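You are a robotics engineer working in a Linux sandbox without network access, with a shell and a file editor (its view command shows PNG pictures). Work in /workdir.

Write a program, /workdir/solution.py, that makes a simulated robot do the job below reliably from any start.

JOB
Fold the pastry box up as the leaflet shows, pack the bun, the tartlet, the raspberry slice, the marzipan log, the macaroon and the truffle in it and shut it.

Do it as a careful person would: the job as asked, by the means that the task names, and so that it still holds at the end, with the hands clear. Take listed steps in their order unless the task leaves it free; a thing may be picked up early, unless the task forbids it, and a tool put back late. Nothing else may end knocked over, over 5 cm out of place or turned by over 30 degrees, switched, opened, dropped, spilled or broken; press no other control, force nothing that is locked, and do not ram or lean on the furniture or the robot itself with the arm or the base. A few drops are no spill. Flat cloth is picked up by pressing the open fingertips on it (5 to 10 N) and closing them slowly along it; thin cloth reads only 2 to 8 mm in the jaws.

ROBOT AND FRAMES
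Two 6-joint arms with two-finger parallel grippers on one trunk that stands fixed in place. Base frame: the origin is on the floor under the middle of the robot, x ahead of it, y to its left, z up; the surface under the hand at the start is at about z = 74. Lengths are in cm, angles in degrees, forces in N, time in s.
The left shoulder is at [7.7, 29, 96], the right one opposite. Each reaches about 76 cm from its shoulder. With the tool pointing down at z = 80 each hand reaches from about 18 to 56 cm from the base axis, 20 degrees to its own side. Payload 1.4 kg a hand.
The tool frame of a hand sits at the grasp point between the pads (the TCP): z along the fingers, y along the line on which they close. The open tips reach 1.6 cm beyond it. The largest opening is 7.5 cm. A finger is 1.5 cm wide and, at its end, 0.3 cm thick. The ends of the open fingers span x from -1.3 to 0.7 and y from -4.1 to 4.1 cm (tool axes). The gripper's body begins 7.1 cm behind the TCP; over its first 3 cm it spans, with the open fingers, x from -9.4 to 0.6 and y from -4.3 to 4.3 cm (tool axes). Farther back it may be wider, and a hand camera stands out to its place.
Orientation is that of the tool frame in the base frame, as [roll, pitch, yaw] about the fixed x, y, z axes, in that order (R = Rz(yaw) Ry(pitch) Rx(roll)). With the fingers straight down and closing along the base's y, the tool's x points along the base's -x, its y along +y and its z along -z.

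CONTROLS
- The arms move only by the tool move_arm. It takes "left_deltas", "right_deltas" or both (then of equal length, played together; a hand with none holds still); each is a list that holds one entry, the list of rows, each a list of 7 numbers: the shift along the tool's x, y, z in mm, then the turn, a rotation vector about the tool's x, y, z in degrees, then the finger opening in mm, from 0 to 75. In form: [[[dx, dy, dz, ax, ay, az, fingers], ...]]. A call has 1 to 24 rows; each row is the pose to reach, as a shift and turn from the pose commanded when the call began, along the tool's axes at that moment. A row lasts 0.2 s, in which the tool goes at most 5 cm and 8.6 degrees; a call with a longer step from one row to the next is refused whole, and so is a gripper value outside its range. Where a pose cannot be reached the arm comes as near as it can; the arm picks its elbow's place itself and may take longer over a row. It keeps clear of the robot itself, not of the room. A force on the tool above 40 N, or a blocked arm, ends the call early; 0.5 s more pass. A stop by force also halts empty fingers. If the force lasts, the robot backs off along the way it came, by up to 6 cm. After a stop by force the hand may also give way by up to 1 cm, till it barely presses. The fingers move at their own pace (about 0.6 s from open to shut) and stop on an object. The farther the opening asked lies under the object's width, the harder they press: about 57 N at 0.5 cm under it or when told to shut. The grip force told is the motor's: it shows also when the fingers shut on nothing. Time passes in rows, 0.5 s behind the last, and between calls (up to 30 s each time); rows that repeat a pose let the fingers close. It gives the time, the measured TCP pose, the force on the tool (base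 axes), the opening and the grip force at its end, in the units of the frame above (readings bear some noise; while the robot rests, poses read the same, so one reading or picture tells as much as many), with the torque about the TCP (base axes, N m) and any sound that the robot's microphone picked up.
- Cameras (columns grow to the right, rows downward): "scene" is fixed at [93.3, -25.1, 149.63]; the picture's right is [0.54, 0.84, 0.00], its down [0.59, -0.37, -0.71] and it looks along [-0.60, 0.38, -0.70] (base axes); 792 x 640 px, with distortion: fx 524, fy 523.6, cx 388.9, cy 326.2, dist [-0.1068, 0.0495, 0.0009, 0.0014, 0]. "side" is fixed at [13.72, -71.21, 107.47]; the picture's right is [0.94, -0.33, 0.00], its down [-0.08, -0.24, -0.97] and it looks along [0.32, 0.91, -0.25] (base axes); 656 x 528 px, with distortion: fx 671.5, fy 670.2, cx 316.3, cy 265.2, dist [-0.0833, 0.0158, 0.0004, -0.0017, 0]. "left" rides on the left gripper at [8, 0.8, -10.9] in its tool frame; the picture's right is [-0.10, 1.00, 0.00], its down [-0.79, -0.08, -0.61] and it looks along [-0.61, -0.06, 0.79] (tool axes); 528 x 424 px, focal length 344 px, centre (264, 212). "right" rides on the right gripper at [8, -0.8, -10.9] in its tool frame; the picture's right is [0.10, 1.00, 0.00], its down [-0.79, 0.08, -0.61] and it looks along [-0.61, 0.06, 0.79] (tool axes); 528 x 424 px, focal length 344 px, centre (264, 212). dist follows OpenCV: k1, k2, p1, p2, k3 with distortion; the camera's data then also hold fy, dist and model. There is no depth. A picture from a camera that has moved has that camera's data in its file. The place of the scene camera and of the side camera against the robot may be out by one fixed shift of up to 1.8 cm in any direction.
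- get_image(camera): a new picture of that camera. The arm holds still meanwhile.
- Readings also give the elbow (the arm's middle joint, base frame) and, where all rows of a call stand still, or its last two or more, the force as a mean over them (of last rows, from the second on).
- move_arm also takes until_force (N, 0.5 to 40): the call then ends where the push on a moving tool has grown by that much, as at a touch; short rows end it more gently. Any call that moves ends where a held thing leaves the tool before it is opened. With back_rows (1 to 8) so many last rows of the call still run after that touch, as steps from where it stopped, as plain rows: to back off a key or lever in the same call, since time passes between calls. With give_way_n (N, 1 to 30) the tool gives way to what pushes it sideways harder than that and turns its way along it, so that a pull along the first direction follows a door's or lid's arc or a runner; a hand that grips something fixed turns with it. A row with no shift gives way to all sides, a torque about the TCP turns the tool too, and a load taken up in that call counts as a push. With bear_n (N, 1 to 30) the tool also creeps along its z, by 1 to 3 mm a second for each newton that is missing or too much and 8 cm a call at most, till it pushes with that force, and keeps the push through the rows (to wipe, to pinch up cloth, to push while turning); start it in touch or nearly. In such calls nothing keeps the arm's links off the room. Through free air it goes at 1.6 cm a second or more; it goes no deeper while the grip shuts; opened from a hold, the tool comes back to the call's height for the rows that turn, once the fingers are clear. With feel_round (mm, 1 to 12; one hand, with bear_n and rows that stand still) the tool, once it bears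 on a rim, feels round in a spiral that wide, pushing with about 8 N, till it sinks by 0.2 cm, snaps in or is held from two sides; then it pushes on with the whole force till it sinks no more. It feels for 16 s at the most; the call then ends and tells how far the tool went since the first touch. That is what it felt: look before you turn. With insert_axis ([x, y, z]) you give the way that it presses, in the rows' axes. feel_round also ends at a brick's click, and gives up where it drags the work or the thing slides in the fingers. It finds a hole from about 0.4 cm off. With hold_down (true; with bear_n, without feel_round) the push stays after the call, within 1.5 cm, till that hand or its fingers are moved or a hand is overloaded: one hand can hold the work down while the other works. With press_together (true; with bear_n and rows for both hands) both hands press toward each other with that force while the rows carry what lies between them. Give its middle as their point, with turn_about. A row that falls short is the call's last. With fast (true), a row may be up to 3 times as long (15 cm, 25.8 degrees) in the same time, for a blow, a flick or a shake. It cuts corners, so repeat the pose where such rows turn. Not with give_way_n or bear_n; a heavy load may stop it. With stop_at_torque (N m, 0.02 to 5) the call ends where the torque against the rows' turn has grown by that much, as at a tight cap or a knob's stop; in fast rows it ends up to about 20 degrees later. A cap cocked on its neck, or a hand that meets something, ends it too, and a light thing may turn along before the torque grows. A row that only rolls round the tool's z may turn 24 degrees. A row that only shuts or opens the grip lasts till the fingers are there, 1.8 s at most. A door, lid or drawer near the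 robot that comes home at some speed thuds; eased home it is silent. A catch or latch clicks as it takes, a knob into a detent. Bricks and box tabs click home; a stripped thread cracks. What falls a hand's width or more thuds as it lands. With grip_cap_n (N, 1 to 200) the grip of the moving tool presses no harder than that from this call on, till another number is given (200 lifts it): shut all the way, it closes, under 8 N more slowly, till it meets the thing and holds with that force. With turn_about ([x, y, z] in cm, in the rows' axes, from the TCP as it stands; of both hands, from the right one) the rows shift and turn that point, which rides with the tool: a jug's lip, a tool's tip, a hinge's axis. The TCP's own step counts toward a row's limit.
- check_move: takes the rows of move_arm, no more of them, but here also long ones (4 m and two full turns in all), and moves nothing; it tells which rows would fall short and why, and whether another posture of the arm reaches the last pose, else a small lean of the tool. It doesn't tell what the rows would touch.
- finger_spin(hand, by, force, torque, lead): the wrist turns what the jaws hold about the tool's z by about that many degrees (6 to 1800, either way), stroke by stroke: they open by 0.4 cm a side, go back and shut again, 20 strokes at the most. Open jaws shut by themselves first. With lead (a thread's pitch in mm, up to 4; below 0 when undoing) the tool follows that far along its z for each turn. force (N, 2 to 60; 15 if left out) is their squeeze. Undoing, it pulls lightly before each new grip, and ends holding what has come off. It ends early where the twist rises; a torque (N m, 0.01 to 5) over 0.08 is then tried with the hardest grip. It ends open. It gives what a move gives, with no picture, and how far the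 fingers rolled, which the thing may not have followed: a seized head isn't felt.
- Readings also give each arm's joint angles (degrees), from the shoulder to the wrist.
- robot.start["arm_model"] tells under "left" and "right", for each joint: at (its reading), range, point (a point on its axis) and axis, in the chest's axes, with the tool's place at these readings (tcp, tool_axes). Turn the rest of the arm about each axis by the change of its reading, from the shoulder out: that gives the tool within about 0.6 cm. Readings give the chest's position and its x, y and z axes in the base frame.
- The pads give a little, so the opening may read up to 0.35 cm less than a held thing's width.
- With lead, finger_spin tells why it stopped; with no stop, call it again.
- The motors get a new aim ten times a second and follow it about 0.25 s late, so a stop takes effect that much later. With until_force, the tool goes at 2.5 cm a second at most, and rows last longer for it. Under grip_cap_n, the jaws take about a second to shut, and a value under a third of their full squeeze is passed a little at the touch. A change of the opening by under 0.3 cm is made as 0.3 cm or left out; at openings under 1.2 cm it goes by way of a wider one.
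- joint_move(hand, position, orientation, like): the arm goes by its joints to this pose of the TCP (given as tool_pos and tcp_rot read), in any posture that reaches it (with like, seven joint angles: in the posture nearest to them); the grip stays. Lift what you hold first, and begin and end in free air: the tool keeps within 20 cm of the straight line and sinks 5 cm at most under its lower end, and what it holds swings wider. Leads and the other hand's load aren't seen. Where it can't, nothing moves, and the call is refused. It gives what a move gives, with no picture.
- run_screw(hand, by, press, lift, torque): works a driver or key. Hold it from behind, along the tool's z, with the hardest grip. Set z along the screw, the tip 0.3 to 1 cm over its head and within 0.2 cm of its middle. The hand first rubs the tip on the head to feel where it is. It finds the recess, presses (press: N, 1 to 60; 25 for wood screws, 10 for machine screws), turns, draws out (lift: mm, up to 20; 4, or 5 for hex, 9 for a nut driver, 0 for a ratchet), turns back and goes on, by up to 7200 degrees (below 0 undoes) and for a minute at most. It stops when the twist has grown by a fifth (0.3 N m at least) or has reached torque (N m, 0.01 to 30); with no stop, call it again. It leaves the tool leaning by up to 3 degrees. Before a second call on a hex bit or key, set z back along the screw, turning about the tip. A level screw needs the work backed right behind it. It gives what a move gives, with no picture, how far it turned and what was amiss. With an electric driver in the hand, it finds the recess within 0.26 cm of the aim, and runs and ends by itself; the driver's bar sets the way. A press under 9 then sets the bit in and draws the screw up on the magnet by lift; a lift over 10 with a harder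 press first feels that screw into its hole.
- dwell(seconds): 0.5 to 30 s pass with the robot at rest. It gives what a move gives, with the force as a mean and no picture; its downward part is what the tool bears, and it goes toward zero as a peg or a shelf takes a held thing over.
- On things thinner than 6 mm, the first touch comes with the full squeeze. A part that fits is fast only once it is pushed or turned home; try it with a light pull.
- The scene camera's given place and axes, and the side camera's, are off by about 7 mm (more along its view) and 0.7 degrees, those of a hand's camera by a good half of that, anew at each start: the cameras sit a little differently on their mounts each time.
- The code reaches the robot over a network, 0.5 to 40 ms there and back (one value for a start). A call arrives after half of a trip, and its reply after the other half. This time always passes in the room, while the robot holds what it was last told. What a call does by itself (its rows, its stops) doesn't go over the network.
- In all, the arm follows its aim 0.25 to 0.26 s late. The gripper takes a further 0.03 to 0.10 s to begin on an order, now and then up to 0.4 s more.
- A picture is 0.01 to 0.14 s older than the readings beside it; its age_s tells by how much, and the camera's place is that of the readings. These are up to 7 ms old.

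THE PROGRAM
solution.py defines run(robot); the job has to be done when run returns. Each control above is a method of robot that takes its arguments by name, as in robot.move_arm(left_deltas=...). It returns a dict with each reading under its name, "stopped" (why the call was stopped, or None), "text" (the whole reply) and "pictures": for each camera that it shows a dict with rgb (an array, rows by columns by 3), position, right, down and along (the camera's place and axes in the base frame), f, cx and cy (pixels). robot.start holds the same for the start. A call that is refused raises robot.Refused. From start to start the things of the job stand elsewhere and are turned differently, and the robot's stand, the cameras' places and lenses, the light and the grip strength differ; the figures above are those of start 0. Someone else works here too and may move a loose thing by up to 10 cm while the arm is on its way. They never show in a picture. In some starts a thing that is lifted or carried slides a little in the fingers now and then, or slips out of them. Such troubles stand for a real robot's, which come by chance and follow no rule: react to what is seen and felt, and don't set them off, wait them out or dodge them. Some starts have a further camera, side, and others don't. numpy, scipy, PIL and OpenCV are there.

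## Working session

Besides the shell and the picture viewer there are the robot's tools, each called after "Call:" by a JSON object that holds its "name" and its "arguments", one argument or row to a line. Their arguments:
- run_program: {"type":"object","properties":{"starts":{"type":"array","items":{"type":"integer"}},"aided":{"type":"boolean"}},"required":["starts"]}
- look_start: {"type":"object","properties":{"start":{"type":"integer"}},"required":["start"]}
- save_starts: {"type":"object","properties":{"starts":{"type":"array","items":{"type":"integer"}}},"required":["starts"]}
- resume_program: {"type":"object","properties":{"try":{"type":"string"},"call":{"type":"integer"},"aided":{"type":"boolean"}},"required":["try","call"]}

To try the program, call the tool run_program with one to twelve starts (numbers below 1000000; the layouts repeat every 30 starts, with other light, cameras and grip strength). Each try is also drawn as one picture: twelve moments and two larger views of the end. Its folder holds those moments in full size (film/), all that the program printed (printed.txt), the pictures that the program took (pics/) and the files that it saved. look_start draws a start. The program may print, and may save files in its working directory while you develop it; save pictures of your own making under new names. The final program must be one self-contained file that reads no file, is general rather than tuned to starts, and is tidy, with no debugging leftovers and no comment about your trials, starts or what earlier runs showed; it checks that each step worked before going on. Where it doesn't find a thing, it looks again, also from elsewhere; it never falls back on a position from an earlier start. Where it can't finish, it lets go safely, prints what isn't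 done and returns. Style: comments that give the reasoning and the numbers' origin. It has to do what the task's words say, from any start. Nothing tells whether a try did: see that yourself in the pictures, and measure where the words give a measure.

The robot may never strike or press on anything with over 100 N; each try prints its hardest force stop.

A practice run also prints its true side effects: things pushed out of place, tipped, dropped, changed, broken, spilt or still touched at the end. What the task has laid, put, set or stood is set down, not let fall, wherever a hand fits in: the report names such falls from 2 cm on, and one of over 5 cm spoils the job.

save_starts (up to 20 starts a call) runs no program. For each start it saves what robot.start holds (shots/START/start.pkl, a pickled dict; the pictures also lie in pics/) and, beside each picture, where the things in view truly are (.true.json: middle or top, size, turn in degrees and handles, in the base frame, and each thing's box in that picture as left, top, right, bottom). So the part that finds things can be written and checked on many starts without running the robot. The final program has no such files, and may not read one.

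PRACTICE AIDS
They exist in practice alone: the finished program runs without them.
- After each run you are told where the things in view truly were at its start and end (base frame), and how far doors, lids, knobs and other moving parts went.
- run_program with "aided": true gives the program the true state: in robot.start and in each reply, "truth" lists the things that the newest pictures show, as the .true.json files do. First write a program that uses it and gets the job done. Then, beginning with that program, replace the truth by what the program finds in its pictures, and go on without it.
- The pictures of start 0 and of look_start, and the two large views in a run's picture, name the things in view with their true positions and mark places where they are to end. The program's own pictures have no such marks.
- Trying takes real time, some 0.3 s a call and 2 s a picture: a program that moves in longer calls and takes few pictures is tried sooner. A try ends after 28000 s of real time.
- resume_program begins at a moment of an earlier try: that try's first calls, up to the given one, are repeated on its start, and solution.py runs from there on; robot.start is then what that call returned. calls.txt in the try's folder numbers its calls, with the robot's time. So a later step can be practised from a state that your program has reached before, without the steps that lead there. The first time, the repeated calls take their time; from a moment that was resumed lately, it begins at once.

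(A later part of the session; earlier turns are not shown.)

Call:
{"name": "run_program", "arguments": {
  "starts": [33,38,39,40,41,42,43,44,48,53,54,56],
  "aided": true
}}

```text
start 33: the program ran to its end; ended at 1910 s after 775 calls; force stops 0; side effects: none; picture: runs/081_start33/film.png
truly, at the start (base frame, cm): pastry box middle [37.6, 29.9, 74.1], turned -104.0 degrees; bun middle [43.6, 3.5, 75.8], turned -17.0 degrees; pastry box inside top [37.7, 29.8, 74.3], turned -104.0 degrees; tartlet middle [52.8, 0.7, 75.6], turned -17.0 degrees; raspberry slice middle [41.1, -4.6, 75.7], turned -17.0 degrees; marzipan log middle [50.3, -7.4, 75.9], turned -17.0 degrees; macaroon middle [38.6, -12.7, 75.9], turned -17.0 degrees; truffle middle [47.8, -15.6, 75.9], turned -17.0 degrees; pastry box right side middle [34.8, 18.6, 74.1], turned to 0.0 degrees (shut 90.0, open 0.0); pastry box right front ear middle [24.4, 21.2, 74.1], turned to -0.0 degrees (shut 90.0, open 0.0); pastry box right back ear middle [45.0, 16.2, 74.1], turned to 0.0 degrees (shut 90.0, open 0.0); pastry box front wall middle [27.3, 32.4, 74.1], turned to -0.0 degrees (shut 90.0, open 0.0); pastry box back wall middle [47.8, 27.4, 74.1], turned to -0.0 degrees (shut 90.0, open 0.0); pastry box wall top middle [24.6, 33.0, 74.1], turned to -0.0 degrees (shut 90.0, open 0.0); pastry box inner wall middle [22.0, 33.7, 74.1], turned to 0.0 degrees (shut 90.0, open 0.0); pastry box right lid wing middle [55.4, 14.7, 74.1], turned to 0.0 degrees (shut 90.0, open 0.0)
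truly, at the end (base frame, cm): pastry box middle [33.2, 18.1, 74.1], turned 0.0 degrees; bun middle [29.3, 21.1, 75.3], turned 32.0 degrees; pastry box inside top [33.2, 18.3, 74.3], turned 0.0 degrees; tartlet middle [29.2, 15.3, 75.1], turned 44.0 degrees; raspberry slice middle [34.4, 15.0, 75.2], turned 87.0 degrees; marzipan log middle [34.1, 21.6, 75.4], turned 81.0 degrees; macaroon middle [38.4, 20.7, 75.4], turned 39.0 degrees; truffle middle [38.8, 15.1, 75.4], turned 52.0 degrees; pastry box lid middle [33.2, 18.9, 79.1], turned to 91.7 degrees (shut 90.0, open 0.0); pastry box wall top middle [33.3, 10.3, 79.0], turned to 81.1 degrees (shut 90.0, open 0.0); pastry box right lid wing middle [41.9, 18.6, 77.2], turned to 90.2 degrees (shut 90.0, open 0.0); pastry box back wall middle [33.2, 26.4, 76.6], turned to 87.3 degrees (shut 90.0, open 0.0); pastry box right back ear middle [39.7, 26.0, 76.6], turned to 89.5 degrees (shut 90.0, open 0.0); pastry box lid flap middle [33.3, 11.1, 77.2], turned to 87.7 degrees (shut 90.0, open 0.0); pastry box right side middle [42.4, 18.2, 76.6], turned to 89.8 degrees (shut 90.0, open 0.0); pastry box left lid wing middle [24.5, 18.5, 77.2], turned to 89.7 degrees (shut 90.0, open 0.0)
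truly, parts that move: pastry box right side turns from 90 (shut) to 0 (open) degrees: 0 at the start, 0 to 138.9 on the way, 89.8 at the end; pastry box right front ear turns from 90 (shut) to 0 (open) degrees: -0 at the start, -6.4 to 149.3 on the way, 89.6 at the end; pastry box right back ear turns from 90 (shut) to 0 (open) degrees: 0 at the start, -6.6 to 152.4 on the way, 89.5 at the end; pastry box front wall turns from 90 (shut) to 0 (open) degrees: -0 at the start, -1.9 to 92.7 on the way, 89.5 at the end; pastry box back wall turns from 90 (shut) to 0 (open) degrees: -0 at the start, -0.4 to 90.5 on the way, 87.3 at the end; pastry box wall top turns from 90 (shut) to 0 (open) degrees: -0 at the start, -0.2 to 107.5 on the way, 81.1 at the end; pastry box inner wall turns from 90 (shut) to 0 (open) degrees: 0 at the start, -3.2 to 109.5 on the way, 97.9 at the end; pastry box right lid wing turns from 90 (shut) to 0 (open) degrees: 0 at the start, 0 to 151.6 on the way, 90.2 at the end

start 38: the program ran to its end; ended at 2085 s after 874 calls; force stops 1, the hardest at 40 N; side effects: none; picture: runs/081_start38/film.png
truly, at the start (base frame, cm): pastry box middle [34.5, 22.1, 74.1], turned -97.0 degrees; bun middle [52.1, -7.2, 75.8], turned -111.0 degrees; pastry box inside top [34.7, 22.0, 74.3], turned -97.0 degrees; tartlet middle [48.7, -16.2, 75.6], turned -111.0 degrees; raspberry slice middle [44.2, -4.2, 75.7], turned -111.0 degrees; marzipan log middle [40.7, -13.2, 75.9], turned -111.0 degrees; macaroon middle [36.2, -1.2, 75.9], turned -111.0 degrees; truffle middle [32.8, -10.1, 75.9], turned -111.0 degrees; pastry box right side middle [33.1, 10.6, 74.1], turned to 0.0 degrees (shut 90.0, open 0.0); pastry box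 right front ear middle [22.5, 11.9, 74.1], turned to -0.0 degrees (shut 90.0, open 0.0); pastry box front wall middle [24.0, 23.3, 74.1], turned to -0.0 degrees (shut 90.0, open 0.0); pastry box wall top middle [21.3, 23.7, 74.1], turned to -0.0 degrees (shut 90.0, open 0.0); pastry box inner wall middle [18.6, 24.0, 74.1], turned to 0.0 degrees (shut 90.0, open 0.0); pastry box right back ear middle [43.6, 9.3, 74.1], turned to 0.0 degrees (shut 90.0, open 0.0); pastry box back wall middle [45.0, 20.8, 74.1], turned to -0.0 degrees (shut 90.0, open 0.0); pastry box left side middle [35.9, 33.5, 74.1], turned to 0.0 degrees (shut 90.0, open 0.0)
truly, at the end (base frame, cm): pastry box middle [36.0, 17.8, 74.1], turned 0.0 degrees; bun middle [32.0, 20.6, 75.3], turned -53.0 degrees; pastry box inside top [36.0, 17.9, 74.3], turned 0.0 degrees; tartlet middle [31.9, 14.3, 75.1], turned -46.0 degrees; raspberry slice middle [37.0, 14.3, 75.2], turned -92.0 degrees; marzipan log middle [36.8, 21.0, 75.4], turned -101.0 degrees; macaroon middle [41.3, 19.8, 75.4], turned -74.0 degrees; truffle middle [41.3, 14.4, 75.4], turned -66.0 degrees; pastry box lid middle [36.0, 18.5, 78.8], turned to 93.9 degrees (shut 90.0, open 0.0); pastry box wall top middle [36.0, 9.9, 79.0], turned to 81.3 degrees (shut 90.0, open 0.0); pastry box back wall middle [36.1, 26.0, 76.6], turned to 87.5 degrees (shut 90.0, open 0.0); pastry box right lid wing middle [44.7, 18.1, 76.9], turned to 89.1 degrees (shut 90.0, open 0.0); pastry box right back ear middle [42.5, 25.5, 76.6], turned to 89.6 degrees (shut 90.0, open 0.0); pastry box right side middle [45.2, 17.7, 76.6], turned to 89.6 degrees (shut 90.0, open 0.0); pastry box lid flap middle [36.0, 10.7, 76.6], turned to 85.8 degrees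 (shut 90.0, open 0.0); pastry box left lid wing middle [27.3, 18.3, 76.9], turned to 89.8 degrees (shut 90.0, open 0.0)
truly, parts that move: pastry box right side turns from 90 (shut) to 0 (open) degrees: 0 at the start, 0 to 140 on the way, 89.6 at the end; pastry box right front ear turns from 90 (shut) to 0 (open) degrees: -0 at the start, -8.1 to 149 on the way, 89.6 at the end; pastry box front wall turns from 90 (shut) to 0 (open) degrees: -0 at the start, -3.9 to 91.9 on the way, 89.5 at the end; pastry box wall top turns from 90 (shut) to 0 (open) degrees: -0 at the start, -0.2 to 106.3 on the way, 81.3 at the end; pastry box inner wall turns from 90 (shut) to 0 (open) degrees: 0 at the start, -3 to 108.7 on the way, 97.8 at the end; pastry box right back ear turns from 90 (shut) to 0 (open) degrees: 0 at the start, -8.4 to 152.3 on the way, 89.6 at the end; pastry box back wall turns from 90 (shut) to 0 (open) degrees: -0 at the start, -0.8 to 90.6 on the way, 87.5 at the end; pastry box left side turns from 90 (shut) to 0 (open) degrees: 0 at the start, 0 to 139.8 on the way, 89.6 at the end

start 39: the program ran to its end; ended at 1930 s after 802 calls; force stops 0; side effects: none; picture: runs/081_start39/film.png
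truly, at the start (base frame, cm): pastry box middle [33.6, 20.1, 74.1], turned -109.0 degrees; bun middle [32.1, -15.8, 75.8], turned -20.0 degrees; pastry box inside top [33.8, 20.0, 74.3], turned -109.0 degrees; tartlet middle [41.1, -19.1, 75.6], turned -20.0 degrees; raspberry slice middle [29.2, -23.7, 75.7], turned -20.0 degrees; marzipan log middle [38.2, -27.0, 75.9], turned -20.0 degrees; macaroon middle [26.3, -31.7, 75.9], turned -20.0 degrees; truffle middle [35.3, -35.0, 75.9], turned -20.0 degrees; pastry box right side middle [29.9, 9.1, 74.1], turned to 0.0 degrees (shut 90.0, open 0.0); pastry board middle [33.7, -25.4, 74.4], turned -20.0 degrees; pastry box right front ear middle [19.7, 12.6, 74.1], turned to -0.0 degrees (shut 90.0, open 0.0); pastry box right back ear middle [39.9, 5.8, 74.1], turned to 0.0 degrees (shut 90.0, open 0.0); pastry box front wall middle [23.6, 23.5, 74.1], turned to -0.0 degrees (shut 90.0, open 0.0); pastry box back wall middle [43.6, 16.7, 74.1], turned to -0.0 degrees (shut 90.0, open 0.0); pastry box wall top middle [21.0, 24.3, 74.1], turned to -0.0 degrees (shut 90.0, open 0.0); pastry box inner wall middle [18.4, 25.2, 74.1], turned to -0.0 degrees (shut 90.0, open 0.0)
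truly, at the end (base frame, cm): pastry box middle [35.3, 16.5, 74.1], turned 1.0 degrees; bun middle [30.9, 19.6, 75.3], turned 44.0 degrees; pastry box inside top [35.3, 16.7, 74.3], turned 1.0 degrees; tartlet middle [31.3, 13.2, 75.1], turned 51.0 degrees; raspberry slice middle [36.5, 13.3, 75.2], turned 90.0 degrees; marzipan log middle [35.9, 20.0, 75.4], turned 82.0 degrees; truffle middle [40.8, 13.3, 75.4], turned 80.0 degrees; pastry box back wall middle [35.1, 24.8, 76.6], turned to 87.3 degrees (shut 90.0, open 0.0); pastry box right back ear middle [41.5, 24.5, 76.6], turned to 89.4 degrees (shut 90.0, open 0.0); pastry box lid middle [35.2, 17.2, 79.0], turned to 92.4 degrees (shut 90.0, open 0.0); pastry box left back ear middle [28.6, 24.2, 76.6], turned to 89.4 degrees (shut 90.0, open 0.0); pastry box right lid wing middle [43.9, 17.1, 77.1], turned to 91.5 degrees (shut 90.0, open 0.0); pastry box left lid wing middle [26.6, 16.7, 77.1], turned to 91.0 degrees (shut 90.0, open 0.0); pastry box right side middle [44.4, 16.7, 76.6], turned to 89.5 degrees (shut 90.0, open 0.0); pastry box left side middle [26.1, 16.3, 76.6], turned to 89.5 degrees (shut 90.0, open 0.0); pastry box wall top middle [35.5, 8.6, 79.0], turned to 81.2 degrees (shut 90.0, open 0.0)
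truly, parts that move: pastry box right side turns from 90 (shut) to 0 (open) degrees: 0 at the start, 0 to 138.8 on the way, 89.5 at the end; pastry box right front ear turns from 90 (shut) to 0 (open) degrees: -0 at the start, -6.3 to 149.4 on the way, 89.6 at the end; pastry box right back ear turns from 90 (shut) to 0 (open) degrees: 0 at the start, -6.5 to 152.3 on the way, 89.4 at the end; pastry box front wall turns from 90 (shut) to 0 (open) degrees: -0 at the start, -3.2 to 92.6 on the way, 89.5 at the end; pastry box back wall turns from 90 (shut) to 0 (open) degrees: -0 at the start, -0.4 to 90.5 on the way, 87.3 at the end; pastry box wall top turns from 90 (shut) to 0 (open) degrees: -0 at the start, -0.2 to 107.8 on the way, 81.2 at the end; pastry box inner wall turns from 90 (shut) to 0 (open) degrees: -0 at the start, -3 to 108.4 on the way, 97.9 at the end; pastry box right lid wing turns from 90 (shut) to 0 (open) degrees: 0 at the start, 0 to 153.8 on the way, 91.5 at the end

start 40: the program ran to its end; ended at 593 s after 272 calls; force stops 1, the hardest at 40 N; side effects: none; picture: runs/081_start40/film.png
truly, at the start (base frame, cm): pastry box middle [41.6, 25.3, 74.1], turned -88.0 degrees; bun middle [31.9, -11.0, 75.8], turned 112.0 degrees; pastry box inside top [41.8, 25.3, 74.3], turned -88.0 degrees; tartlet middle [28.4, -2.1, 75.6], turned 112.0 degrees; raspberry slice middle [39.8, -7.9, 75.7], turned 112.0 degrees; marzipan log middle [36.3, 1.1, 75.9], turned 112.0 degrees; macaroon middle [47.7, -4.7, 75.9], turned 112.0 degrees; truffle middle [44.2, 4.2, 75.9], turned 112.0 degrees; pastry box right front ear middle [31.2, 13.4, 74.1], turned to -0.0 degrees (shut 90.0, open 0.0); pastry box wall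 top middle [28.3, 24.9, 74.1], turned to -0.0 degrees (shut 90.0, open 0.0); pastry box inner wall middle [25.6, 24.8, 74.1], turned to 0.0 degrees (shut 90.0, open 0.0); pastry box front wall middle [31.0, 25.0, 74.1], turned to -0.0 degrees (shut 90.0, open 0.0); pastry box right side middle [41.9, 13.7, 74.1], turned to 0.0 degrees (shut 90.0, open 0.0); pastry box left front ear middle [30.5, 36.5, 74.1], turned to -0.0 degrees (shut 90.0, open 0.0); pastry board middle [38.0, -3.4, 74.4], turned 112.0 degrees; pastry box left side middle [41.3, 36.8, 74.1], turned to 0.0 degrees (shut 90.0, open 0.0)
truly, at the end (base frame, cm): pastry box middle [37.9, 28.8, 74.2], turned -18.0 degrees; bun middle [31.6, -11.5, 75.8], turned 109.0 degrees; pastry box inside top [38.0, 29.0, 74.3], turned -18.0 degrees; tartlet middle [28.4, -2.5, 75.6], turned 109.0 degrees; raspberry slice middle [39.6, -8.6, 75.7], turned 109.0 degrees; marzipan log middle [36.4, 0.4, 75.9], turned 109.0 degrees; macaroon middle [47.7, -5.8, 75.9], turned 110.0 degrees; truffle middle [44.4, 3.2, 75.9], turned 110.0 degrees; pastry box right front ear middle [43.8, 15.7, 76.5], turned to -1.0 degrees (shut 90.0, open 0.0); pastry box front wall middle [34.7, 18.8, 74.2], turned to 0.2 degrees (shut 90.0, open 0.0); pastry box wall top middle [33.9, 16.2, 74.2], turned to -0.1 degrees (shut 90.0, open 0.0); pastry box right side middle [47.0, 26.0, 76.5], turned to 81.9 degrees (shut 90.0, open 0.0); pastry box inner wall middle [33.1, 13.6, 74.2], turned to -0.1 degrees (shut 90.0, open 0.0); pastry box left front ear middle [25.5, 21.5, 76.5], turned to -1.3 degrees (shut 90.0, open 0.0); pastry box left side middle [28.8, 31.7, 76.5], turned to 80.3 degrees (shut 90.0, open 0.0); pastry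 box right back ear middle [50.2, 36.0, 76.5], turned to -1.1 degrees (shut 90.0, open 0.0)
truly, parts that move: pastry box right front ear turns from 90 (shut) to 0 (open) degrees: -0 at the start, -9.2 to 0.4 on the way, -1 at the end; pastry box wall top turns from 90 (shut) to 0 (open) degrees: -0 at the start, -0.1 to -0 on the way, -0.1 at the end; pastry box inner wall turns from 90 (shut) to 0 (open) degrees: 0 at the start, -0.1 to 0 on the way, -0.1 at the end; pastry box front wall turns from 90 (shut) to 0 (open) degrees: -0 at the start, -0 to 0.7 on the way, 0.2 at the end; pastry box right side turns from 90 (shut) to 0 (open) degrees: 0 at the start, 0 to 139 on the way, 81.9 at the end; pastry box left front ear turns from 90 (shut) to 0 (open) degrees: -0 at the start, -2.1 to -0 on the way, -1.3 at the end; pastry box left side turns from 90 (shut) to 0 (open) degrees: 0 at the start, 0 to 136 on the way, 80.3 at the end; pastry box back wall turns from 90 (shut) to 0 (open) degrees: -0 at the start, -0.1 to 0.9 on the way, -0.1 at the end

start 41: the program ran to its end; ended at 1890 s after 788 calls; force stops 1, the hardest at 40 N; side effects: none; picture: runs/081_start41/film.png
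truly, at the start (base frame, cm): pastry box middle [29.8, 14.9, 74.1], turned -24.0 degrees; bun middle [31.7, -38.0, 75.8], turned 140.0 degrees; pastry box inside top [29.9, 15.1, 74.3], turned -24.0 degrees; tartlet middle [24.4, -31.8, 75.6], turned 140.0 degrees; raspberry slice middle [37.2, -31.5, 75.7], turned 140.0 degrees; marzipan log middle [29.9, -25.3, 75.9], turned 140.0 degrees; macaroon middle [42.8, -25.0, 75.9], turned 140.0 degrees; truffle middle [35.4, -18.8, 75.9], turned 140.0 degrees; pastry box wall top middle [24.3, 2.8, 74.1], turned to -0.0 degrees (shut 90.0, open 0.0); pastry box front wall middle [25.5, 5.3, 74.1], turned to -0.0 degrees (shut 90.0, open 0.0); pastry box inner wall middle [23.2, 0.3, 74.1], turned to -0.0 degrees (shut 90.0, open 0.0); pastry box right front ear middle [35.9, 0.4, 74.1], turned to -0.0 degrees (shut 90.0, open 0.0); pastry box right side middle [40.4, 10.2, 74.1], turned to 0.0 degrees (shut 90.0, open 0.0); pastry box left front ear middle [14.9, 9.9, 74.1], turned to -0.0 degrees (shut 90.0, open 0.0); pastry board middle [33.6, -28.4, 74.4], turned 140.0 degrees; pastry box left side middle [19.3, 19.7, 74.1], turned to 0.0 degrees (shut 90.0, open 0.0)
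truly, at the end (base frame, cm): pastry box middle [37.0, 15.5, 74.1], turned 1.0 degrees; bun middle [32.7, 18.1, 75.3], turned -79.0 degrees; pastry box inside top [37.0, 15.7, 74.3], turned 1.0 degrees; tartlet middle [32.9, 12.5, 75.1], turned 172.0 degrees; raspberry slice middle [38.1, 12.3, 75.2], turned -92.0 degrees; marzipan log middle [37.5, 18.3, 75.4], turned -88.0 degrees; macaroon middle [42.0, 17.6, 75.4], turned -141.0 degrees; truffle middle [42.3, 12.2, 75.4], turned -150.0 degrees; pastry box lid middle [37.0, 16.2, 78.8], turned to 93.7 degrees (shut 90.0, open 0.0); pastry box wall top middle [37.2, 7.6, 79.0], turned to 80.8 degrees (shut 90.0, open 0.0); pastry box back wall middle [36.8, 23.7, 76.6], turned to 87.5 degrees (shut 90.0, open 0.0); pastry box left lid wing middle [28.3, 15.7, 76.9], turned to 91.8 degrees (shut 90.0, open 0.0); pastry box left back ear middle [30.3, 23.1, 76.6], turned to 89.8 degrees (shut 90.0, open 0.0); pastry box right lid wing middle [45.6, 16.1, 76.9], turned to 91.5 degrees (shut 90.0, open 0.0); pastry box right back ear middle [43.3, 23.5, 76.6], turned to 89.8 degrees (shut 90.0, open 0.0); pastry box left side middle [27.8, 15.2, 76.6], turned to 89.6 degrees (shut 90.0, open 0.0)
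truly, parts that move: pastry box wall top turns from 90 (shut) to 0 (open) degrees: -0 at the start, -0.2 to 107.2 on the way, 80.8 at the end; pastry box front wall turns from 90 (shut) to 0 (open) degrees: -0 at the start, -4.1 to 92.5 on the way, 89.5 at the end; pastry box inner wall turns from 90 (shut) to 0 (open) degrees: -0 at the start, -3 to 108.6 on the way, 98.2 at the end; pastry box right front ear turns from 90 (shut) to 0 (open) degrees: -0 at the start, -6.7 to 149.4 on the way, 89.6 at the end; pastry box right side turns from 90 (shut) to 0 (open) degrees: 0 at the start, 0 to 139.1 on the way, 89.6 at the end; pastry box left front ear turns from 90 (shut) to 0 (open) degrees: -0 at the start, -6.1 to 148.9 on the way, 89.6 at the end; pastry box left side turns from 90 (shut) to 0 (open) degrees: 0 at the start, 0 to 138.7 on the way, 89.6 at the end; pastry box back wall turns from 90 (shut) to 0 (open) degrees: -0 at the start, -0.8 to 90.5 on the way, 87.5 at the end

start 42: the program ran to its end; ended at 2178 s after 911 calls; force stops 1, the hardest at 40 N; side effects: none; picture: runs/081_start42/film.png
truly, at the start (base frame, cm): pastry box middle [40.7, 25.4, 74.1], turned -108.0 degrees; bun middle [37.6, -19.6, 75.8], turned 166.0 degrees; pastry box inside top [40.8, 25.3, 74.3], turned -108.0 degrees; tartlet middle [28.3, -17.3, 75.6], turned 166.0 degrees; raspberry slice middle [39.7, -11.4, 75.7], turned 166.0 degrees; marzipan log middle [30.4, -9.0, 75.9], turned 166.0 degrees; macaroon middle [41.8, -3.2, 75.9], turned 166.0 degrees; truffle middle [32.5, -0.8, 75.9], turned 166.0 degrees; pastry board middle [35.0, -10.2, 74.4], turned 166.0 degrees; pastry box right side middle [37.2, 14.3, 74.1],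 turned to 0.0 degrees (shut 90.0, open 0.0); pastry box right front ear middle [26.9, 17.6, 74.1], turned to -0.0 degrees (shut 90.0, open 0.0); pastry box front wall middle [30.6, 28.6, 74.1], turned to -0.0 degrees (shut 90.0, open 0.0); pastry box right back ear middle [47.2, 11.2, 74.1], turned to 0.0 degrees (shut 90.0, open 0.0); pastry box wall top middle [28.0, 29.4, 74.1], turned to -0.0 degrees (shut 90.0, open 0.0); pastry box back wall middle [50.8, 22.1, 74.1], turned to -0.0 degrees (shut 90.0, open 0.0); pastry box inner wall middle [25.4, 30.2, 74.1], turned to 0.0 degrees (shut 90.0, open 0.0)
truly, at the end (base frame, cm): pastry box middle [35.5, 16.5, 74.1], turned -3.0 degrees; bun middle [31.6, 19.7, 75.3], turned -127.0 degrees; pastry box inside top [35.5, 16.7, 74.3], turned -3.0 degrees; tartlet middle [31.2, 13.7, 75.1], turned -168.0 degrees; raspberry slice middle [36.5, 13.1, 75.2], turned -94.0 degrees; marzipan log middle [36.7, 20.0, 75.4], turned -104.0 degrees; macaroon middle [40.8, 18.0, 75.4], turned -150.0 degrees; truffle middle [40.7, 12.7, 75.4], turned -158.0 degrees; pastry box back wall middle [35.8, 24.7, 76.6], turned to 87.5 degrees (shut 90.0, open 0.0); pastry box right back ear middle [42.3, 24.0, 76.6], turned to 89.4 degrees (shut 90.0, open 0.0); pastry box left back ear middle [29.4, 24.6, 76.6], turned to 89.4 degrees (shut 90.0, open 0.0); pastry box lid middle [35.5, 17.2, 78.7], turned to 94.1 degrees (shut 90.0, open 0.0); pastry box left lid wing middle [26.8, 17.3, 76.9], turned to 89.0 degrees (shut 90.0, open 0.0); pastry box right lid wing middle [44.2, 16.5, 76.9], turned to 88.4 degrees (shut 90.0, open 0.0); pastry box right side middle [44.6, 16.1, 76.6], turned to 89.7 degrees (shut 90.0, open 0.0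); pastry box left side middle [26.3, 16.9, 76.6], turned to 89.6 degrees (shut 90.0, open 0.0)
truly, parts that move: pastry box right side turns from 90 (shut) to 0 (open) degrees: 0 at the start, 0 to 136.9 on the way, 89.7 at the end; pastry box right front ear turns from 90 (shut) to 0 (open) degrees: -0 at the start, -3.4 to 149 on the way, 89.6 at the end; pastry box front wall turns from 90 (shut) to 0 (open) degrees: -0 at the start, -2.1 to 93.1 on the way, 89.5 at the end; pastry box right back ear turns from 90 (shut) to 0 (open) degrees: 0 at the start, -3.5 to 152.8 on the way, 89.4 at the end; pastry box wall top turns from 90 (shut) to 0 (open) degrees: -0 at the start, -0.2 to 107.7 on the way, 81.3 at the end; pastry box back wall turns from 90 (shut) to 0 (open) degrees: -0 at the start, -1.1 to 90.5 on the way, 87.5 at the end; pastry box inner wall turns from 90 (shut) to 0 (open) degrees: 0 at the start, -3 to 108.7 on the way, 97.8 at the end; pastry box left side turns from 90 (shut) to 0 (open) degrees: 0 at the start, 0 to 138.8 on the way, 89.6 at the end

start 43: the program ran to its end; ended at 2351 s after 1000 calls; force stops 1, the hardest at 40 N; side effects: none; picture: runs/081_start43/film.png
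truly, at the start (base frame, cm): pastry box middle [45.7, 24.9, 74.1], turned -1.0 degrees; bun middle [53.2, -25.6, 75.8], turned 120.0 degrees; pastry box inside top [45.7, 25.0, 74.3], turned -1.0 degrees; tartlet middle [48.4, -17.3, 75.6], turned 120.0 degrees; raspberry slice middle [60.6, -21.3, 75.7], turned 120.0 degrees; marzipan log middle [55.7, -13.0, 75.9], turned 120.0 degrees; macaroon middle [67.9, -17.0, 75.9], turned 120.0 degrees; truffle middle [63.1, -8.7, 75.9], turned 120.0 degrees; pastry box left front ear middle [33.9, 14.4, 74.1], turned to -0.0 degrees (shut 90.0, open 0.0); pastry box left side middle [34.1, 25.2, 74.1], turned to 0.0 degrees (shut 90.0, open 0.0); pastry box wall top middle [45.3, 11.5, 74.1], turned to -0.0 degrees (shut 90.0, open 0.0); pastry box front wall middle [45.4, 14.3, 74.1], turned to -0.0 degrees (shut 90.0, open 0.0); pastry box inner wall middle [45.3, 8.9, 74.1], turned to -0.0 degrees (shut 90.0, open 0.0); pastry box left back ear middle [34.4, 35.7, 74.1], turned to 0.0 degrees (shut 90.0, open 0.0); pastry box right front ear middle [57.0, 13.8, 74.1], turned to -0.0 degrees (shut 90.0, open 0.0); pastry box back wall middle [46.0, 35.4, 74.1], turned to -0.0 degrees (shut 90.0, open 0.0)
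truly, at the end (base frame, cm): pastry box middle [37.2, 16.5, 74.1], turned 2.0 degrees; bun middle [33.2, 19.2, 75.3], turned -159.0 degrees; pastry box inside top [37.2, 16.6, 74.3], turned 2.0 degrees; tartlet middle [33.5, 13.0, 75.1], turned -170.0 degrees; raspberry slice middle [38.5, 13.2, 75.2], turned -90.0 degrees; marzipan log middle [38.1, 19.5, 75.4], turned -98.0 degrees; macaroon middle [42.7, 18.2, 75.4], turned -171.0 degrees; truffle middle [42.7, 12.7, 75.4], turned -172.0 degrees; pastry box back wall middle [36.9, 24.7, 76.6], turned to 87.4 degrees (shut 90.0, open 0.0); pastry box right back ear middle [43.4, 24.5, 76.6], turned to 89.4 degrees (shut 90.0, open 0.0); pastry box left back ear middle [30.5, 24.1, 76.6], turned to 89.4 degrees (shut 90.0, open 0.0); pastry box lid middle [37.2, 17.2, 78.9], turned to 93.0 degrees (shut 90.0, open 0.0); pastry box right lid wing middle [45.9, 17.2, 77.0], turned to 89.0 degrees (shut 90.0, open 0.0); pastry box right side middle [46.4, 16.8, 76.6], turned to 89.5 degrees (shut 90.0, open 0.0); pastry box left lid wing middle [28.4, 16.6, 77.0], turned to 88.9 degrees (shut 90.0, open 0.0); pastry box left side middle [28.0, 16.1, 76.6], turned to 89.5 degrees (shut 90.0, open 0.0)
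truly, parts that move: pastry box left front ear turns from 90 (shut) to 0 (open) degrees: -0 at the start, -3.4 to 148.6 on the way, 89.6 at the end; pastry box left side turns from 90 (shut) to 0 (open) degrees: 0 at the start, 0 to 136.9 on the way, 89.5 at the end; pastry box wall top turns from 90 (shut) to 0 (open) degrees: -0 at the start, -0.3 to 106.7 on the way, 81.2 at the end; pastry box front wall turns from 90 (shut) to 0 (open) degrees: -0 at the start, -3.2 to 92.2 on the way, 89.5 at the end; pastry box inner wall turns from 90 (shut) to 0 (open) degrees: -0 at the start, -3.2 to 109.9 on the way, 97.9 at the end; pastry box left back ear turns from 90 (shut) to 0 (open) degrees: 0 at the start, -3.5 to 152.1 on the way, 89.4 at the end; pastry box right front ear turns from 90 (shut) to 0 (open) degrees: -0 at the start, -8.3 to 149.4 on the way, 89.6 at the end; pastry box back wall turns from 90 (shut) to 0 (open) degrees: -0 at the start, -0.7 to 90.5 on the way, 87.4 at the end

start 44: the program ran to its end; ended at 2352 s after 955 calls; force stops 0; side effects: none; picture: runs/081_start44/film.png
truly, at the start (base frame, cm): pastry box middle [41.2, 24.8, 74.1], turned -86.0 degrees; bun middle [27.3, 1.1, 75.8], turned 9.0 degrees; pastry box inside top [41.3, 24.8, 74.3], turned -86.0 degrees; tartlet middle [36.8, 2.5, 75.6], turned 9.0 degrees; raspberry slice middle [28.6, -7.3, 75.7], turned 9.0 degrees; marzipan log middle [38.1, -5.9, 75.9], turned 9.0 degrees; macaroon middle [29.8, -15.7, 75.9], turned 9.0 degrees; truffle middle [39.3, -14.3, 75.9], turned 9.0 degrees; pastry box right front ear middle [31.3, 12.5, 74.1], turned to -0.0 degrees (shut 90.0, open 0.0); pastry board middle [33.3, -6.6, 74.4], turned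 9.0 degrees; pastry box right side middle [42.0, 13.3, 74.1], turned to 0.0 degrees (shut 90.0, open 0.0); pastry box front wall middle [30.6, 24.0, 74.1], turned to -0.0 degrees (shut 90.0, open 0.0); pastry box wall top middle [27.9, 23.8, 74.1], turned to -0.0 degrees (shut 90.0, open 0.0); pastry box inner wall middle [25.2, 23.6, 74.1], turned to 0.0 degrees (shut 90.0, open 0.0); pastry box right back ear middle [52.5, 14.1, 74.1], turned to 0.0 degrees (shut 90.0, open 0.0); pastry box left front ear middle [29.6, 35.6, 74.1], turned to -0.0 degrees (shut 90.0, open 0.0)
truly, at the end (base frame, cm): pastry box middle [32.9, 16.1, 74.1], turned 1.0 degrees; bun middle [28.8, 18.3, 75.3], turned 26.0 degrees; pastry box inside top [32.9, 16.2, 74.3], turned 1.0 degrees; tartlet middle [29.0, 12.6, 75.1], turned 47.0 degrees; raspberry slice middle [34.4, 13.7, 75.2], turned 91.0 degrees; marzipan log middle [33.9, 19.7, 75.4], turned 90.0 degrees; macaroon middle [38.3, 18.6, 75.4], turned 48.0 degrees; truffle middle [38.8, 13.1, 75.4], turned 79.0 degrees; pastry box back wall middle [32.7, 24.3, 76.6], turned to 87.3 degrees (shut 90.0, open 0.0); pastry box right back ear middle [39.2, 24.1, 76.6], turned to 89.4 degrees (shut 90.0, open 0.0); pastry box left back ear middle [26.3, 23.7, 76.6], turned to 89.4 degrees (shut 90.0, open 0.0); pastry box lid middle [32.9, 16.8, 79.0], turned to 92.2 degrees (shut 90.0, open 0.0); pastry box right lid wing middle [41.6, 16.7, 77.2], turned to 91.0 degrees (shut 90.0, open 0.0); pastry box left lid wing middle [24.3, 16.2, 77.2], turned to 91.5 degrees (shut 90.0, open 0.0); pastry box right side middle [42.1, 16.3, 76.6], turned to 89.5 degrees (shut 90.0, open 0.0); pastry box left side middle [23.7, 15.8, 76.6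], turned to 89.5 degrees (shut 90.0, open 0.0)
truly, parts that move: pastry box right front ear turns from 90 (shut) to 0 (open) degrees: -0 at the start, -7.4 to 149.3 on the way, 89.6 at the end; pastry box right side turns from 90 (shut) to 0 (open) degrees: 0 at the start, 0 to 138.1 on the way, 89.5 at the end; pastry box front wall turns from 90 (shut) to 0 (open) degrees: -0 at the start, -2.6 to 92.6 on the way, 89.5 at the end; pastry box wall top turns from 90 (shut) to 0 (open) degrees: -0 at the start, -0.2 to 107.9 on the way, 81.1 at the end; pastry box inner wall turns from 90 (shut) to 0 (open) degrees: 0 at the start, -2.8 to 109.1 on the way, 98 at the end; pastry box right back ear turns from 90 (shut) to 0 (open) degrees: 0 at the start, -7.4 to 152.9 on the way, 89.4 at the end; pastry box left front ear turns from 90 (shut) to 0 (open) degrees: -0 at the start, -2.5 to 149.1 on the way, 89.6 at the end; pastry box back wall turns from 90 (shut) to 0 (open) degrees: -0 at the start, -0.6 to 90.5 on the way, 87.3 at the end

start 48: the program ran to its end; ended at 1936 s after 799 calls; force stops 0; side effects: none; picture: runs/081_start48/film.png
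truly, at the start (base frame, cm): pastry box middle [37.1, 5.6, 74.1], turned -80.0 degrees; bun middle [23.8, -33.2, 75.8], turned 103.0 degrees; pastry box inside top [37.2, 5.6, 74.3], turned -80.0 degrees; tartlet middle [21.6, -23.9, 75.6], turned 103.0 degrees; raspberry slice middle [32.1, -31.3, 75.7], turned 103.0 degrees; marzipan log middle [29.9, -21.9, 75.9], turned 103.0 degrees; macaroon middle [40.4, -29.3, 75.9], turned 103.0 degrees; truffle middle [38.2, -20.0, 75.9], turned 103.0 degrees; pastry box front wall middle [26.6, 3.8, 74.1], turned to -0.0 degrees (shut 90.0, open 0.0); pastry box wall top middle [23.9, 3.3, 74.1], turned to -0.0 degrees (shut 90.0, open 0.0); pastry box inner wall middle [21.3, 2.9, 74.1], turned to -0.0 degrees (shut 90.0, open 0.0); pastry box right front ear middle [28.4, -7.6, 74.1], turned to -0.0 degrees (shut 90.0, open 0.0); pastry box right side middle [39.0, -5.8, 74.1], turned to 0.0 degrees (shut 90.0, open 0.0); pastry box left front ear middle [24.5, 15.2, 74.1], turned to -0.0 degrees (shut 90.0, open 0.0); pastry box left side middle [35.1, 17.0, 74.1], turned to 0.0 degrees (shut 90.0, open 0.0); pastry box back wall middle [47.5, 7.4, 74.1], turned to -0.0 degrees (shut 90.0, open 0.0)
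truly, at the end (base frame, cm): pastry box middle [35.3, 16.3, 74.1], turned 1.0 degrees; bun middle [31.2, 19.3, 75.3], turned 133.0 degrees; pastry box inside top [35.3, 16.5, 74.3], turned 1.0 degrees; tartlet middle [31.2, 13.6, 75.1], turned 132.0 degrees; raspberry slice middle [36.5, 13.4, 75.2], turned -91.0 degrees; marzipan log middle [36.2, 20.2, 75.4], turned 81.0 degrees; macaroon middle [40.3, 18.4, 75.4], turned -170.0 degrees; truffle middle [40.8, 13.2, 75.4], turned 173.0 degrees; pastry box back wall middle [35.2, 24.5, 76.6], turned to 89.9 degrees (shut 90.0, open 0.0); pastry box right back ear middle [41.7, 24.3, 76.6], turned to 89.6 degrees (shut 90.0, open 0.0); pastry box left back ear middle [28.7, 24.1, 76.6], turned to 89.6 degrees (shut 90.0, open 0.0); pastry box lid middle [35.3, 16.8, 78.6], turned to 92.4 degrees (shut 90.0, open 0.0); pastry box right lid wing middle [44.0, 16.7, 76.8], turned to 91.5 degrees (shut 90.0, open 0.0); pastry box left lid wing middle [26.6, 16.5, 76.8], turned to 87.8 degrees (shut 90.0, open 0.0); pastry box right side middle [44.5, 16.5, 76.6], turned to 89.5 degrees (shut 90.0, open 0.0); pastry box left side middle [26.2, 16.2, 76.6], turned to 89.5 degrees (shut 90.0, open 0.0)
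truly, parts that move: pastry box front wall turns from 90 (shut) to 0 (open) degrees: -0 at the start, -2.5 to 93 on the way, 89.5 at the end; pastry box wall top turns from 90 (shut) to 0 (open) degrees: -0 at the start, -0.2 to 106.5 on the way, 81.1 at the end; pastry box inner wall turns from 90 (shut) to 0 (open) degrees: -0 at the start, -3.4 to 110.4 on the way, 97.9 at the end; pastry box right front ear turns from 90 (shut) to 0 (open) degrees: -0 at the start, -7.7 to 149.2 on the way, 89.6 at the end; pastry box right side turns from 90 (shut) to 0 (open) degrees: 0 at the start, 0 to 139.9 on the way, 89.5 at the end; pastry box left front ear turns from 90 (shut) to 0 (open) degrees: -0 at the start, -2.5 to 149 on the way, 89.6 at the end; pastry box left side turns from 90 (shut) to 0 (open) degrees: 0 at the start, 0 to 136.3 on the way, 89.5 at the end; pastry box back wall turns from 90 (shut) to 0 (open) degrees: -0 at the start, -1.1 to 90.5 on the way, 89.9 at the end

start 53: the program ran to its end; ended at 2249 s after 944 calls; force stops 1, the hardest at 40 N; side effects: none; picture: runs/081_start53/film.png
truly, at the start (base frame, cm): pastry box middle [40.3, 18.9, 74.1], turned -96.0 degrees; bun middle [40.7, -2.6, 75.8], turned -78.0 degrees; pastry box inside top [40.4, 18.9, 74.3], turned -96.0 degrees; tartlet middle [42.7, -12.0, 75.6], turned -78.0 degrees; raspberry slice middle [32.4, -4.3, 75.7], turned -78.0 degrees; marzipan log middle [34.4, -13.7, 75.9], turned -78.0 degrees; macaroon middle [24.1, -6.1, 75.9], turned -78.0 degrees; truffle middle [26.1, -15.5, 75.9], turned -78.0 degrees; pastry box right front ear middle [28.4, 8.6, 74.1], turned to -0.0 degrees (shut 90.0, open 0.0); pastry board middle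 [33.4, -9.0, 74.4], turned -78.0 degrees; pastry box right side middle [39.1, 7.4, 74.1], turned to 0.0 degrees (shut 90.0, open 0.0); pastry box front wall middle [29.8, 20.0, 74.1], turned to -0.0 degrees (shut 90.0, open 0.0); pastry box wall top middle [27.0, 20.3, 74.1], turned to -0.0 degrees (shut 90.0, open 0.0); pastry box inner wall middle [24.4, 20.6, 74.1], turned to 0.0 degrees (shut 90.0, open 0.0); pastry box right back ear middle [49.5, 6.3, 74.1], turned to 0.0 degrees (shut 90.0, open 0.0); pastry box back wall middle [50.8, 17.8, 74.1], turned to -0.0 degrees (shut 90.0, open 0.0)
truly, at the end (base frame, cm): pastry box middle [34.6, 16.2, 74.1], turned -2.0 degrees; bun middle [30.4, 19.4, 75.3], turned -31.0 degrees; pastry box inside top [34.6, 16.3, 74.3], turned -2.0 degrees; tartlet middle [30.4, 12.8, 75.1], turned -8.0 degrees; raspberry slice middle [35.6, 13.0, 75.2], turned -92.0 degrees; marzipan log middle [35.4, 19.7, 75.4], turned -92.0 degrees; macaroon middle [39.7, 17.8, 75.4], turned -124.0 degrees; truffle middle [39.9, 12.6, 75.4], turned -121.0 degrees; pastry box back wall middle [34.8, 24.4, 76.6], turned to 87.5 degrees (shut 90.0, open 0.0); pastry box right back ear middle [41.2, 23.8, 76.6], turned to 89.4 degrees (shut 90.0, open 0.0); pastry box left back ear middle [28.3, 24.2, 76.6], turned to 89.4 degrees (shut 90.0, open 0.0); pastry box lid middle [34.6, 16.9, 78.7], turned to 94.3 degrees (shut 90.0, open 0.0); pastry box right lid wing middle [43.3, 16.4, 76.9], turned to 88.3 degrees (shut 90.0, open 0.0); pastry box left lid wing middle [25.9, 16.9, 76.9], turned to 89.6 degrees (shut 90.0, open 0.0); pastry box right side middle [43.7, 15.9, 76.6], turned to 89.6 degrees (shut 90.0, open 0.0); pastry box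 left side middle [25.4, 16.4, 76.6], turned to 89.8 degrees (shut 90.0, open 0.0)
truly, parts that move: pastry box right front ear turns from 90 (shut) to 0 (open) degrees: -0 at the start, -6.7 to 149.5 on the way, 89.6 at the end; pastry box right side turns from 90 (shut) to 0 (open) degrees: 0 at the start, 0 to 139.3 on the way, 89.6 at the end; pastry box front wall turns from 90 (shut) to 0 (open) degrees: -0 at the start, -3.3 to 93 on the way, 89.5 at the end; pastry box wall top turns from 90 (shut) to 0 (open) degrees: -0 at the start, -0.2 to 107.6 on the way, 81.1 at the end; pastry box inner wall turns from 90 (shut) to 0 (open) degrees: 0 at the start, -3.4 to 108.2 on the way, 97.9 at the end; pastry box right back ear turns from 90 (shut) to 0 (open) degrees: 0 at the start, -7 to 152.6 on the way, 89.4 at the end; pastry box back wall turns from 90 (shut) to 0 (open) degrees: -0 at the start, -0.7 to 90.5 on the way, 87.5 at the end; pastry box left front ear turns from 90 (shut) to 0 (open) degrees: -0 at the start, -2.9 to 148.4 on the way, 89.6 at the end

start 54: the program ran to its end; ended at 2060 s after 875 calls; force stops 3, the hardest at 40 N; side effects: none; picture: runs/081_start54/film.png
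truly, at the start (base frame, cm): pastry box middle [41.5, 37.7, 74.1], turned 38.0 degrees; bun middle [46.5, -11.1, 75.8], turned 127.0 degrees; pastry box inside top [41.4, 37.8, 74.3], turned 38.0 degrees; tartlet middle [40.7, -3.4, 75.6], turned 127.0 degrees; raspberry slice middle [53.3, -5.9, 75.7], turned 127.0 degrees; marzipan log middle [47.5, 1.7, 75.9], turned 127.0 degrees; macaroon middle [60.1, -0.8, 75.9], turned 127.0 degrees; truffle middle [54.3, 6.8, 75.9], turned 127.0 degrees; pastry box left front ear middle [39.0, 22.1, 74.1], turned to -0.0 degrees (shut 90.0, open 0.0); pastry box left side middle [32.4, 30.5, 74.1], turned to 0.0 degrees (shut 90.0, open 0.0); pastry box front wall middle [48.0, 29.4, 74.1], turned to -0.0 degrees (shut 90.0, open 0.0); pastry box left back ear middle [25.9, 38.8, 74.1], turned to 0.0 degrees (shut 90.0, open 0.0); pastry box wall top middle [49.7, 27.2, 74.1], turned to -0.0 degrees (shut 90.0, open 0.0); pastry box inner wall middle [51.4, 25.1, 74.1], turned to -0.0 degrees (shut 90.0, open 0.0); pastry box back wall middle [35.0, 46.0, 74.1], turned to -0.0 degrees (shut 90.0, open 0.0); pastry box left lid wing middle [20.3, 47.6, 74.1], turned to 0.0 degrees (shut 90.0, open 0.0)
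truly, at the end (base frame, cm): pastry box middle [34.9, 16.2, 74.1], turned -1.0 degrees; bun middle [31.0, 19.4, 75.3], turned -173.0 degrees; pastry box inside top [34.9, 16.4, 74.3], turned -1.0 degrees; tartlet middle [31.0, 13.1, 75.1], turned 176.0 degrees; raspberry slice middle [36.0, 13.2, 75.2], turned -92.0 degrees; marzipan log middle [35.6, 20.2, 75.4], turned 88.0 degrees; macaroon middle [40.0, 18.3, 75.4], turned -175.0 degrees; truffle middle [40.2, 12.8, 75.4], turned 176.0 degrees; pastry box lid middle [34.9, 16.9, 78.9], turned to 92.8 degrees (shut 90.0, open 0.0); pastry box wall top middle [34.7, 8.4, 79.0], turned to 81.1 degrees (shut 90.0, open 0.0); pastry box right lid wing middle [43.6, 16.5, 77.1], turned to 87.9 degrees (shut 90.0, open 0.0); pastry box back wall middle [35.0, 24.5, 76.6], turned to 87.4 degrees (shut 90.0, open 0.0); pastry box right back ear middle [41.4, 24.0, 76.6], turned to 89.4 degrees (shut 90.0, open 0.0); pastry box right side middle [44.0, 16.1, 76.6], turned to 89.5 degrees (shut 90.0, open 0.0); pastry box lid flap middle [34.8, 9.2, 76.9], turned to 86.8 degrees (shut 90.0, open 0.0); pastry box left lid wing middle [26.1, 16.8, 77.1], turned to 88.9 degrees (shut 90.0, open 0.0)
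truly, parts that move: pastry box left front ear turns from 90 (shut) to 0 (open) degrees: -0 at the start, -2.1 to 147.8 on the way, 89.6 at the end; pastry box left side turns from 90 (shut) to 0 (open) degrees: 0 at the start, 0 to 136 on the way, 90.9 at the end; pastry box front wall turns from 90 (shut) to 0 (open) degrees: -0 at the start, -1.4 to 93.5 on the way, 89.5 at the end; pastry box left back ear turns from 90 (shut) to 0 (open) degrees: 0 at the start, -2.2 to 152.4 on the way, 89.5 at the end; pastry box wall top turns from 90 (shut) to 0 (open) degrees: -0 at the start, -0.2 to 107.3 on the way, 81.1 at the end; pastry box inner wall turns from 90 (shut) to 0 (open) degrees: -0 at the start, -4.1 to 110.7 on the way, 98 at the end; pastry box back wall turns from 90 (shut) to 0 (open) degrees: -0 at the start, -1.2 to 90.5 on the way, 87.4 at the end; pastry box left lid wing turns from 90 (shut) to 0 (open) degrees: 0 at the start, 0 to 149.2 on the way, 88.9 at the end

start 56: the program ran to its end; ended at 2095 s after 854 calls; force stops 3, the hardest at 40 N; side effects: none; picture: runs/081_start56/film.png
truly, at the start (base frame, cm): pastry box middle [46.3, 25.8, 74.1], turned 11.0 degrees; bun middle [34.9, -7.4, 75.8], turned 61.0 degrees; pastry box inside top [46.3, 25.9, 74.3], turned 11.0 degrees; tartlet middle [39.6, 1.0, 75.6], turned 61.0 degrees; raspberry slice middle [42.4, -11.5, 75.7], turned 61.0 degrees; marzipan log middle [47.0, -3.1, 75.9], turned 61.0 degrees; macaroon middle [49.8, -15.6, 75.9], turned 61.0 degrees; truffle middle [54.5, -7.2, 75.9], turned 61.0 degrees; pastry box left side middle [34.9, 23.6, 74.1], turned to 0.0 degrees (shut 90.0, open 0.0); pastry box left front ear middle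 [37.0, 13.0, 74.1], turned to -0.0 degrees (shut 90.0, open 0.0); pastry box left back ear middle [32.9, 33.9, 74.1], turned to 0.0 degrees (shut 90.0, open 0.0); pastry box front wall middle [48.3, 15.4, 74.1], turned to -0.0 degrees (shut 90.0, open 0.0); pastry box wall top middle [48.9, 12.7, 74.1], turned to -0.0 degrees (shut 90.0, open 0.0); pastry box back wall middle [44.3, 36.2, 74.1], turned to -0.0 degrees (shut 90.0, open 0.0); pastry box inner wall middle [49.4, 10.1, 74.1], turned to -0.0 degrees (shut 90.0, open 0.0); pastry box left lid wing middle [31.9, 44.3, 74.1], turned to 0.0 degrees (shut 90.0, open 0.0)
truly, at the end (base frame, cm): pastry box middle [38.8, 21.7, 74.1], turned 1.0 degrees; bun middle [34.7, 24.9, 75.3], turned 111.0 degrees; pastry box inside top [38.8, 21.8, 74.3], turned 1.0 degrees; tartlet middle [35.0, 18.5, 75.1], turned 113.0 degrees; raspberry slice middle [40.1, 18.8, 75.2], turned 89.0 degrees; marzipan log middle [39.7, 25.3, 75.4], turned 80.0 degrees; macaroon middle [44.3, 24.1, 75.4], turned 121.0 degrees; truffle middle [44.3, 18.6, 75.4], turned 132.0 degrees; pastry box wall top middle [39.0, 13.8, 79.0], turned to 80.8 degrees (shut 90.0, open 0.0); pastry box lid middle [38.8, 22.4, 78.9], turned to 93.3 degrees (shut 90.0, open 0.0); pastry box lid flap middle [39.0, 14.7, 76.8], turned to 86.4 degrees (shut 90.0, open 0.0); pastry box inner wall middle [39.0, 14.2, 76.7], turned to 98.3 degrees (shut 90.0, open 0.0); pastry box front wall middle [39.0, 13.5, 76.6], turned to 89.5 degrees (shut 90.0, open 0.0); pastry box right front ear middle [45.2, 14.0, 76.6], turned to 89.6 degrees (shut 90.0, open 0.0); pastry box left front ear middle [32.7, 13.7, 76.6], turned to 89.6 degrees (shut 90.0, open 0.0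); pastry box right lid wing middle [47.5, 22.3, 77.0], turned to 90.7 degrees (shut 90.0, open 0.0)
truly, parts that move: pastry box left side turns from 90 (shut) to 0 (open) degrees: 0 at the start, 0 to 136.9 on the way, 90 at the end; pastry box left front ear turns from 90 (shut) to 0 (open) degrees: -0 at the start, -3.3 to 148.7 on the way, 89.6 at the end; pastry box left back ear turns from 90 (shut) to 0 (open) degrees: 0 at the start, -3.4 to 151.3 on the way, 89.5 at the end; pastry box front wall turns from 90 (shut) to 0 (open) degrees: -0 at the start, -2.5 to 92.2 on the way, 89.5 at the end; pastry box wall top turns from 90 (shut) to 0 (open) degrees: -0 at the start, -0.2 to 107.1 on the way, 80.8 at the end; pastry box back wall turns from 90 (shut) to 0 (open) degrees: -0 at the start, -0.9 to 90.5 on the way, 87.4 at the end; pastry box inner wall turns from 90 (shut) to 0 (open) degrees: -0 at the start, -3.6 to 110.8 on the way, 98.3 at the end; pastry box left lid wing turns from 90 (shut) to 0 (open) degrees: 0 at the start, 0 to 156.1 on the way, 87.9 at the end
```

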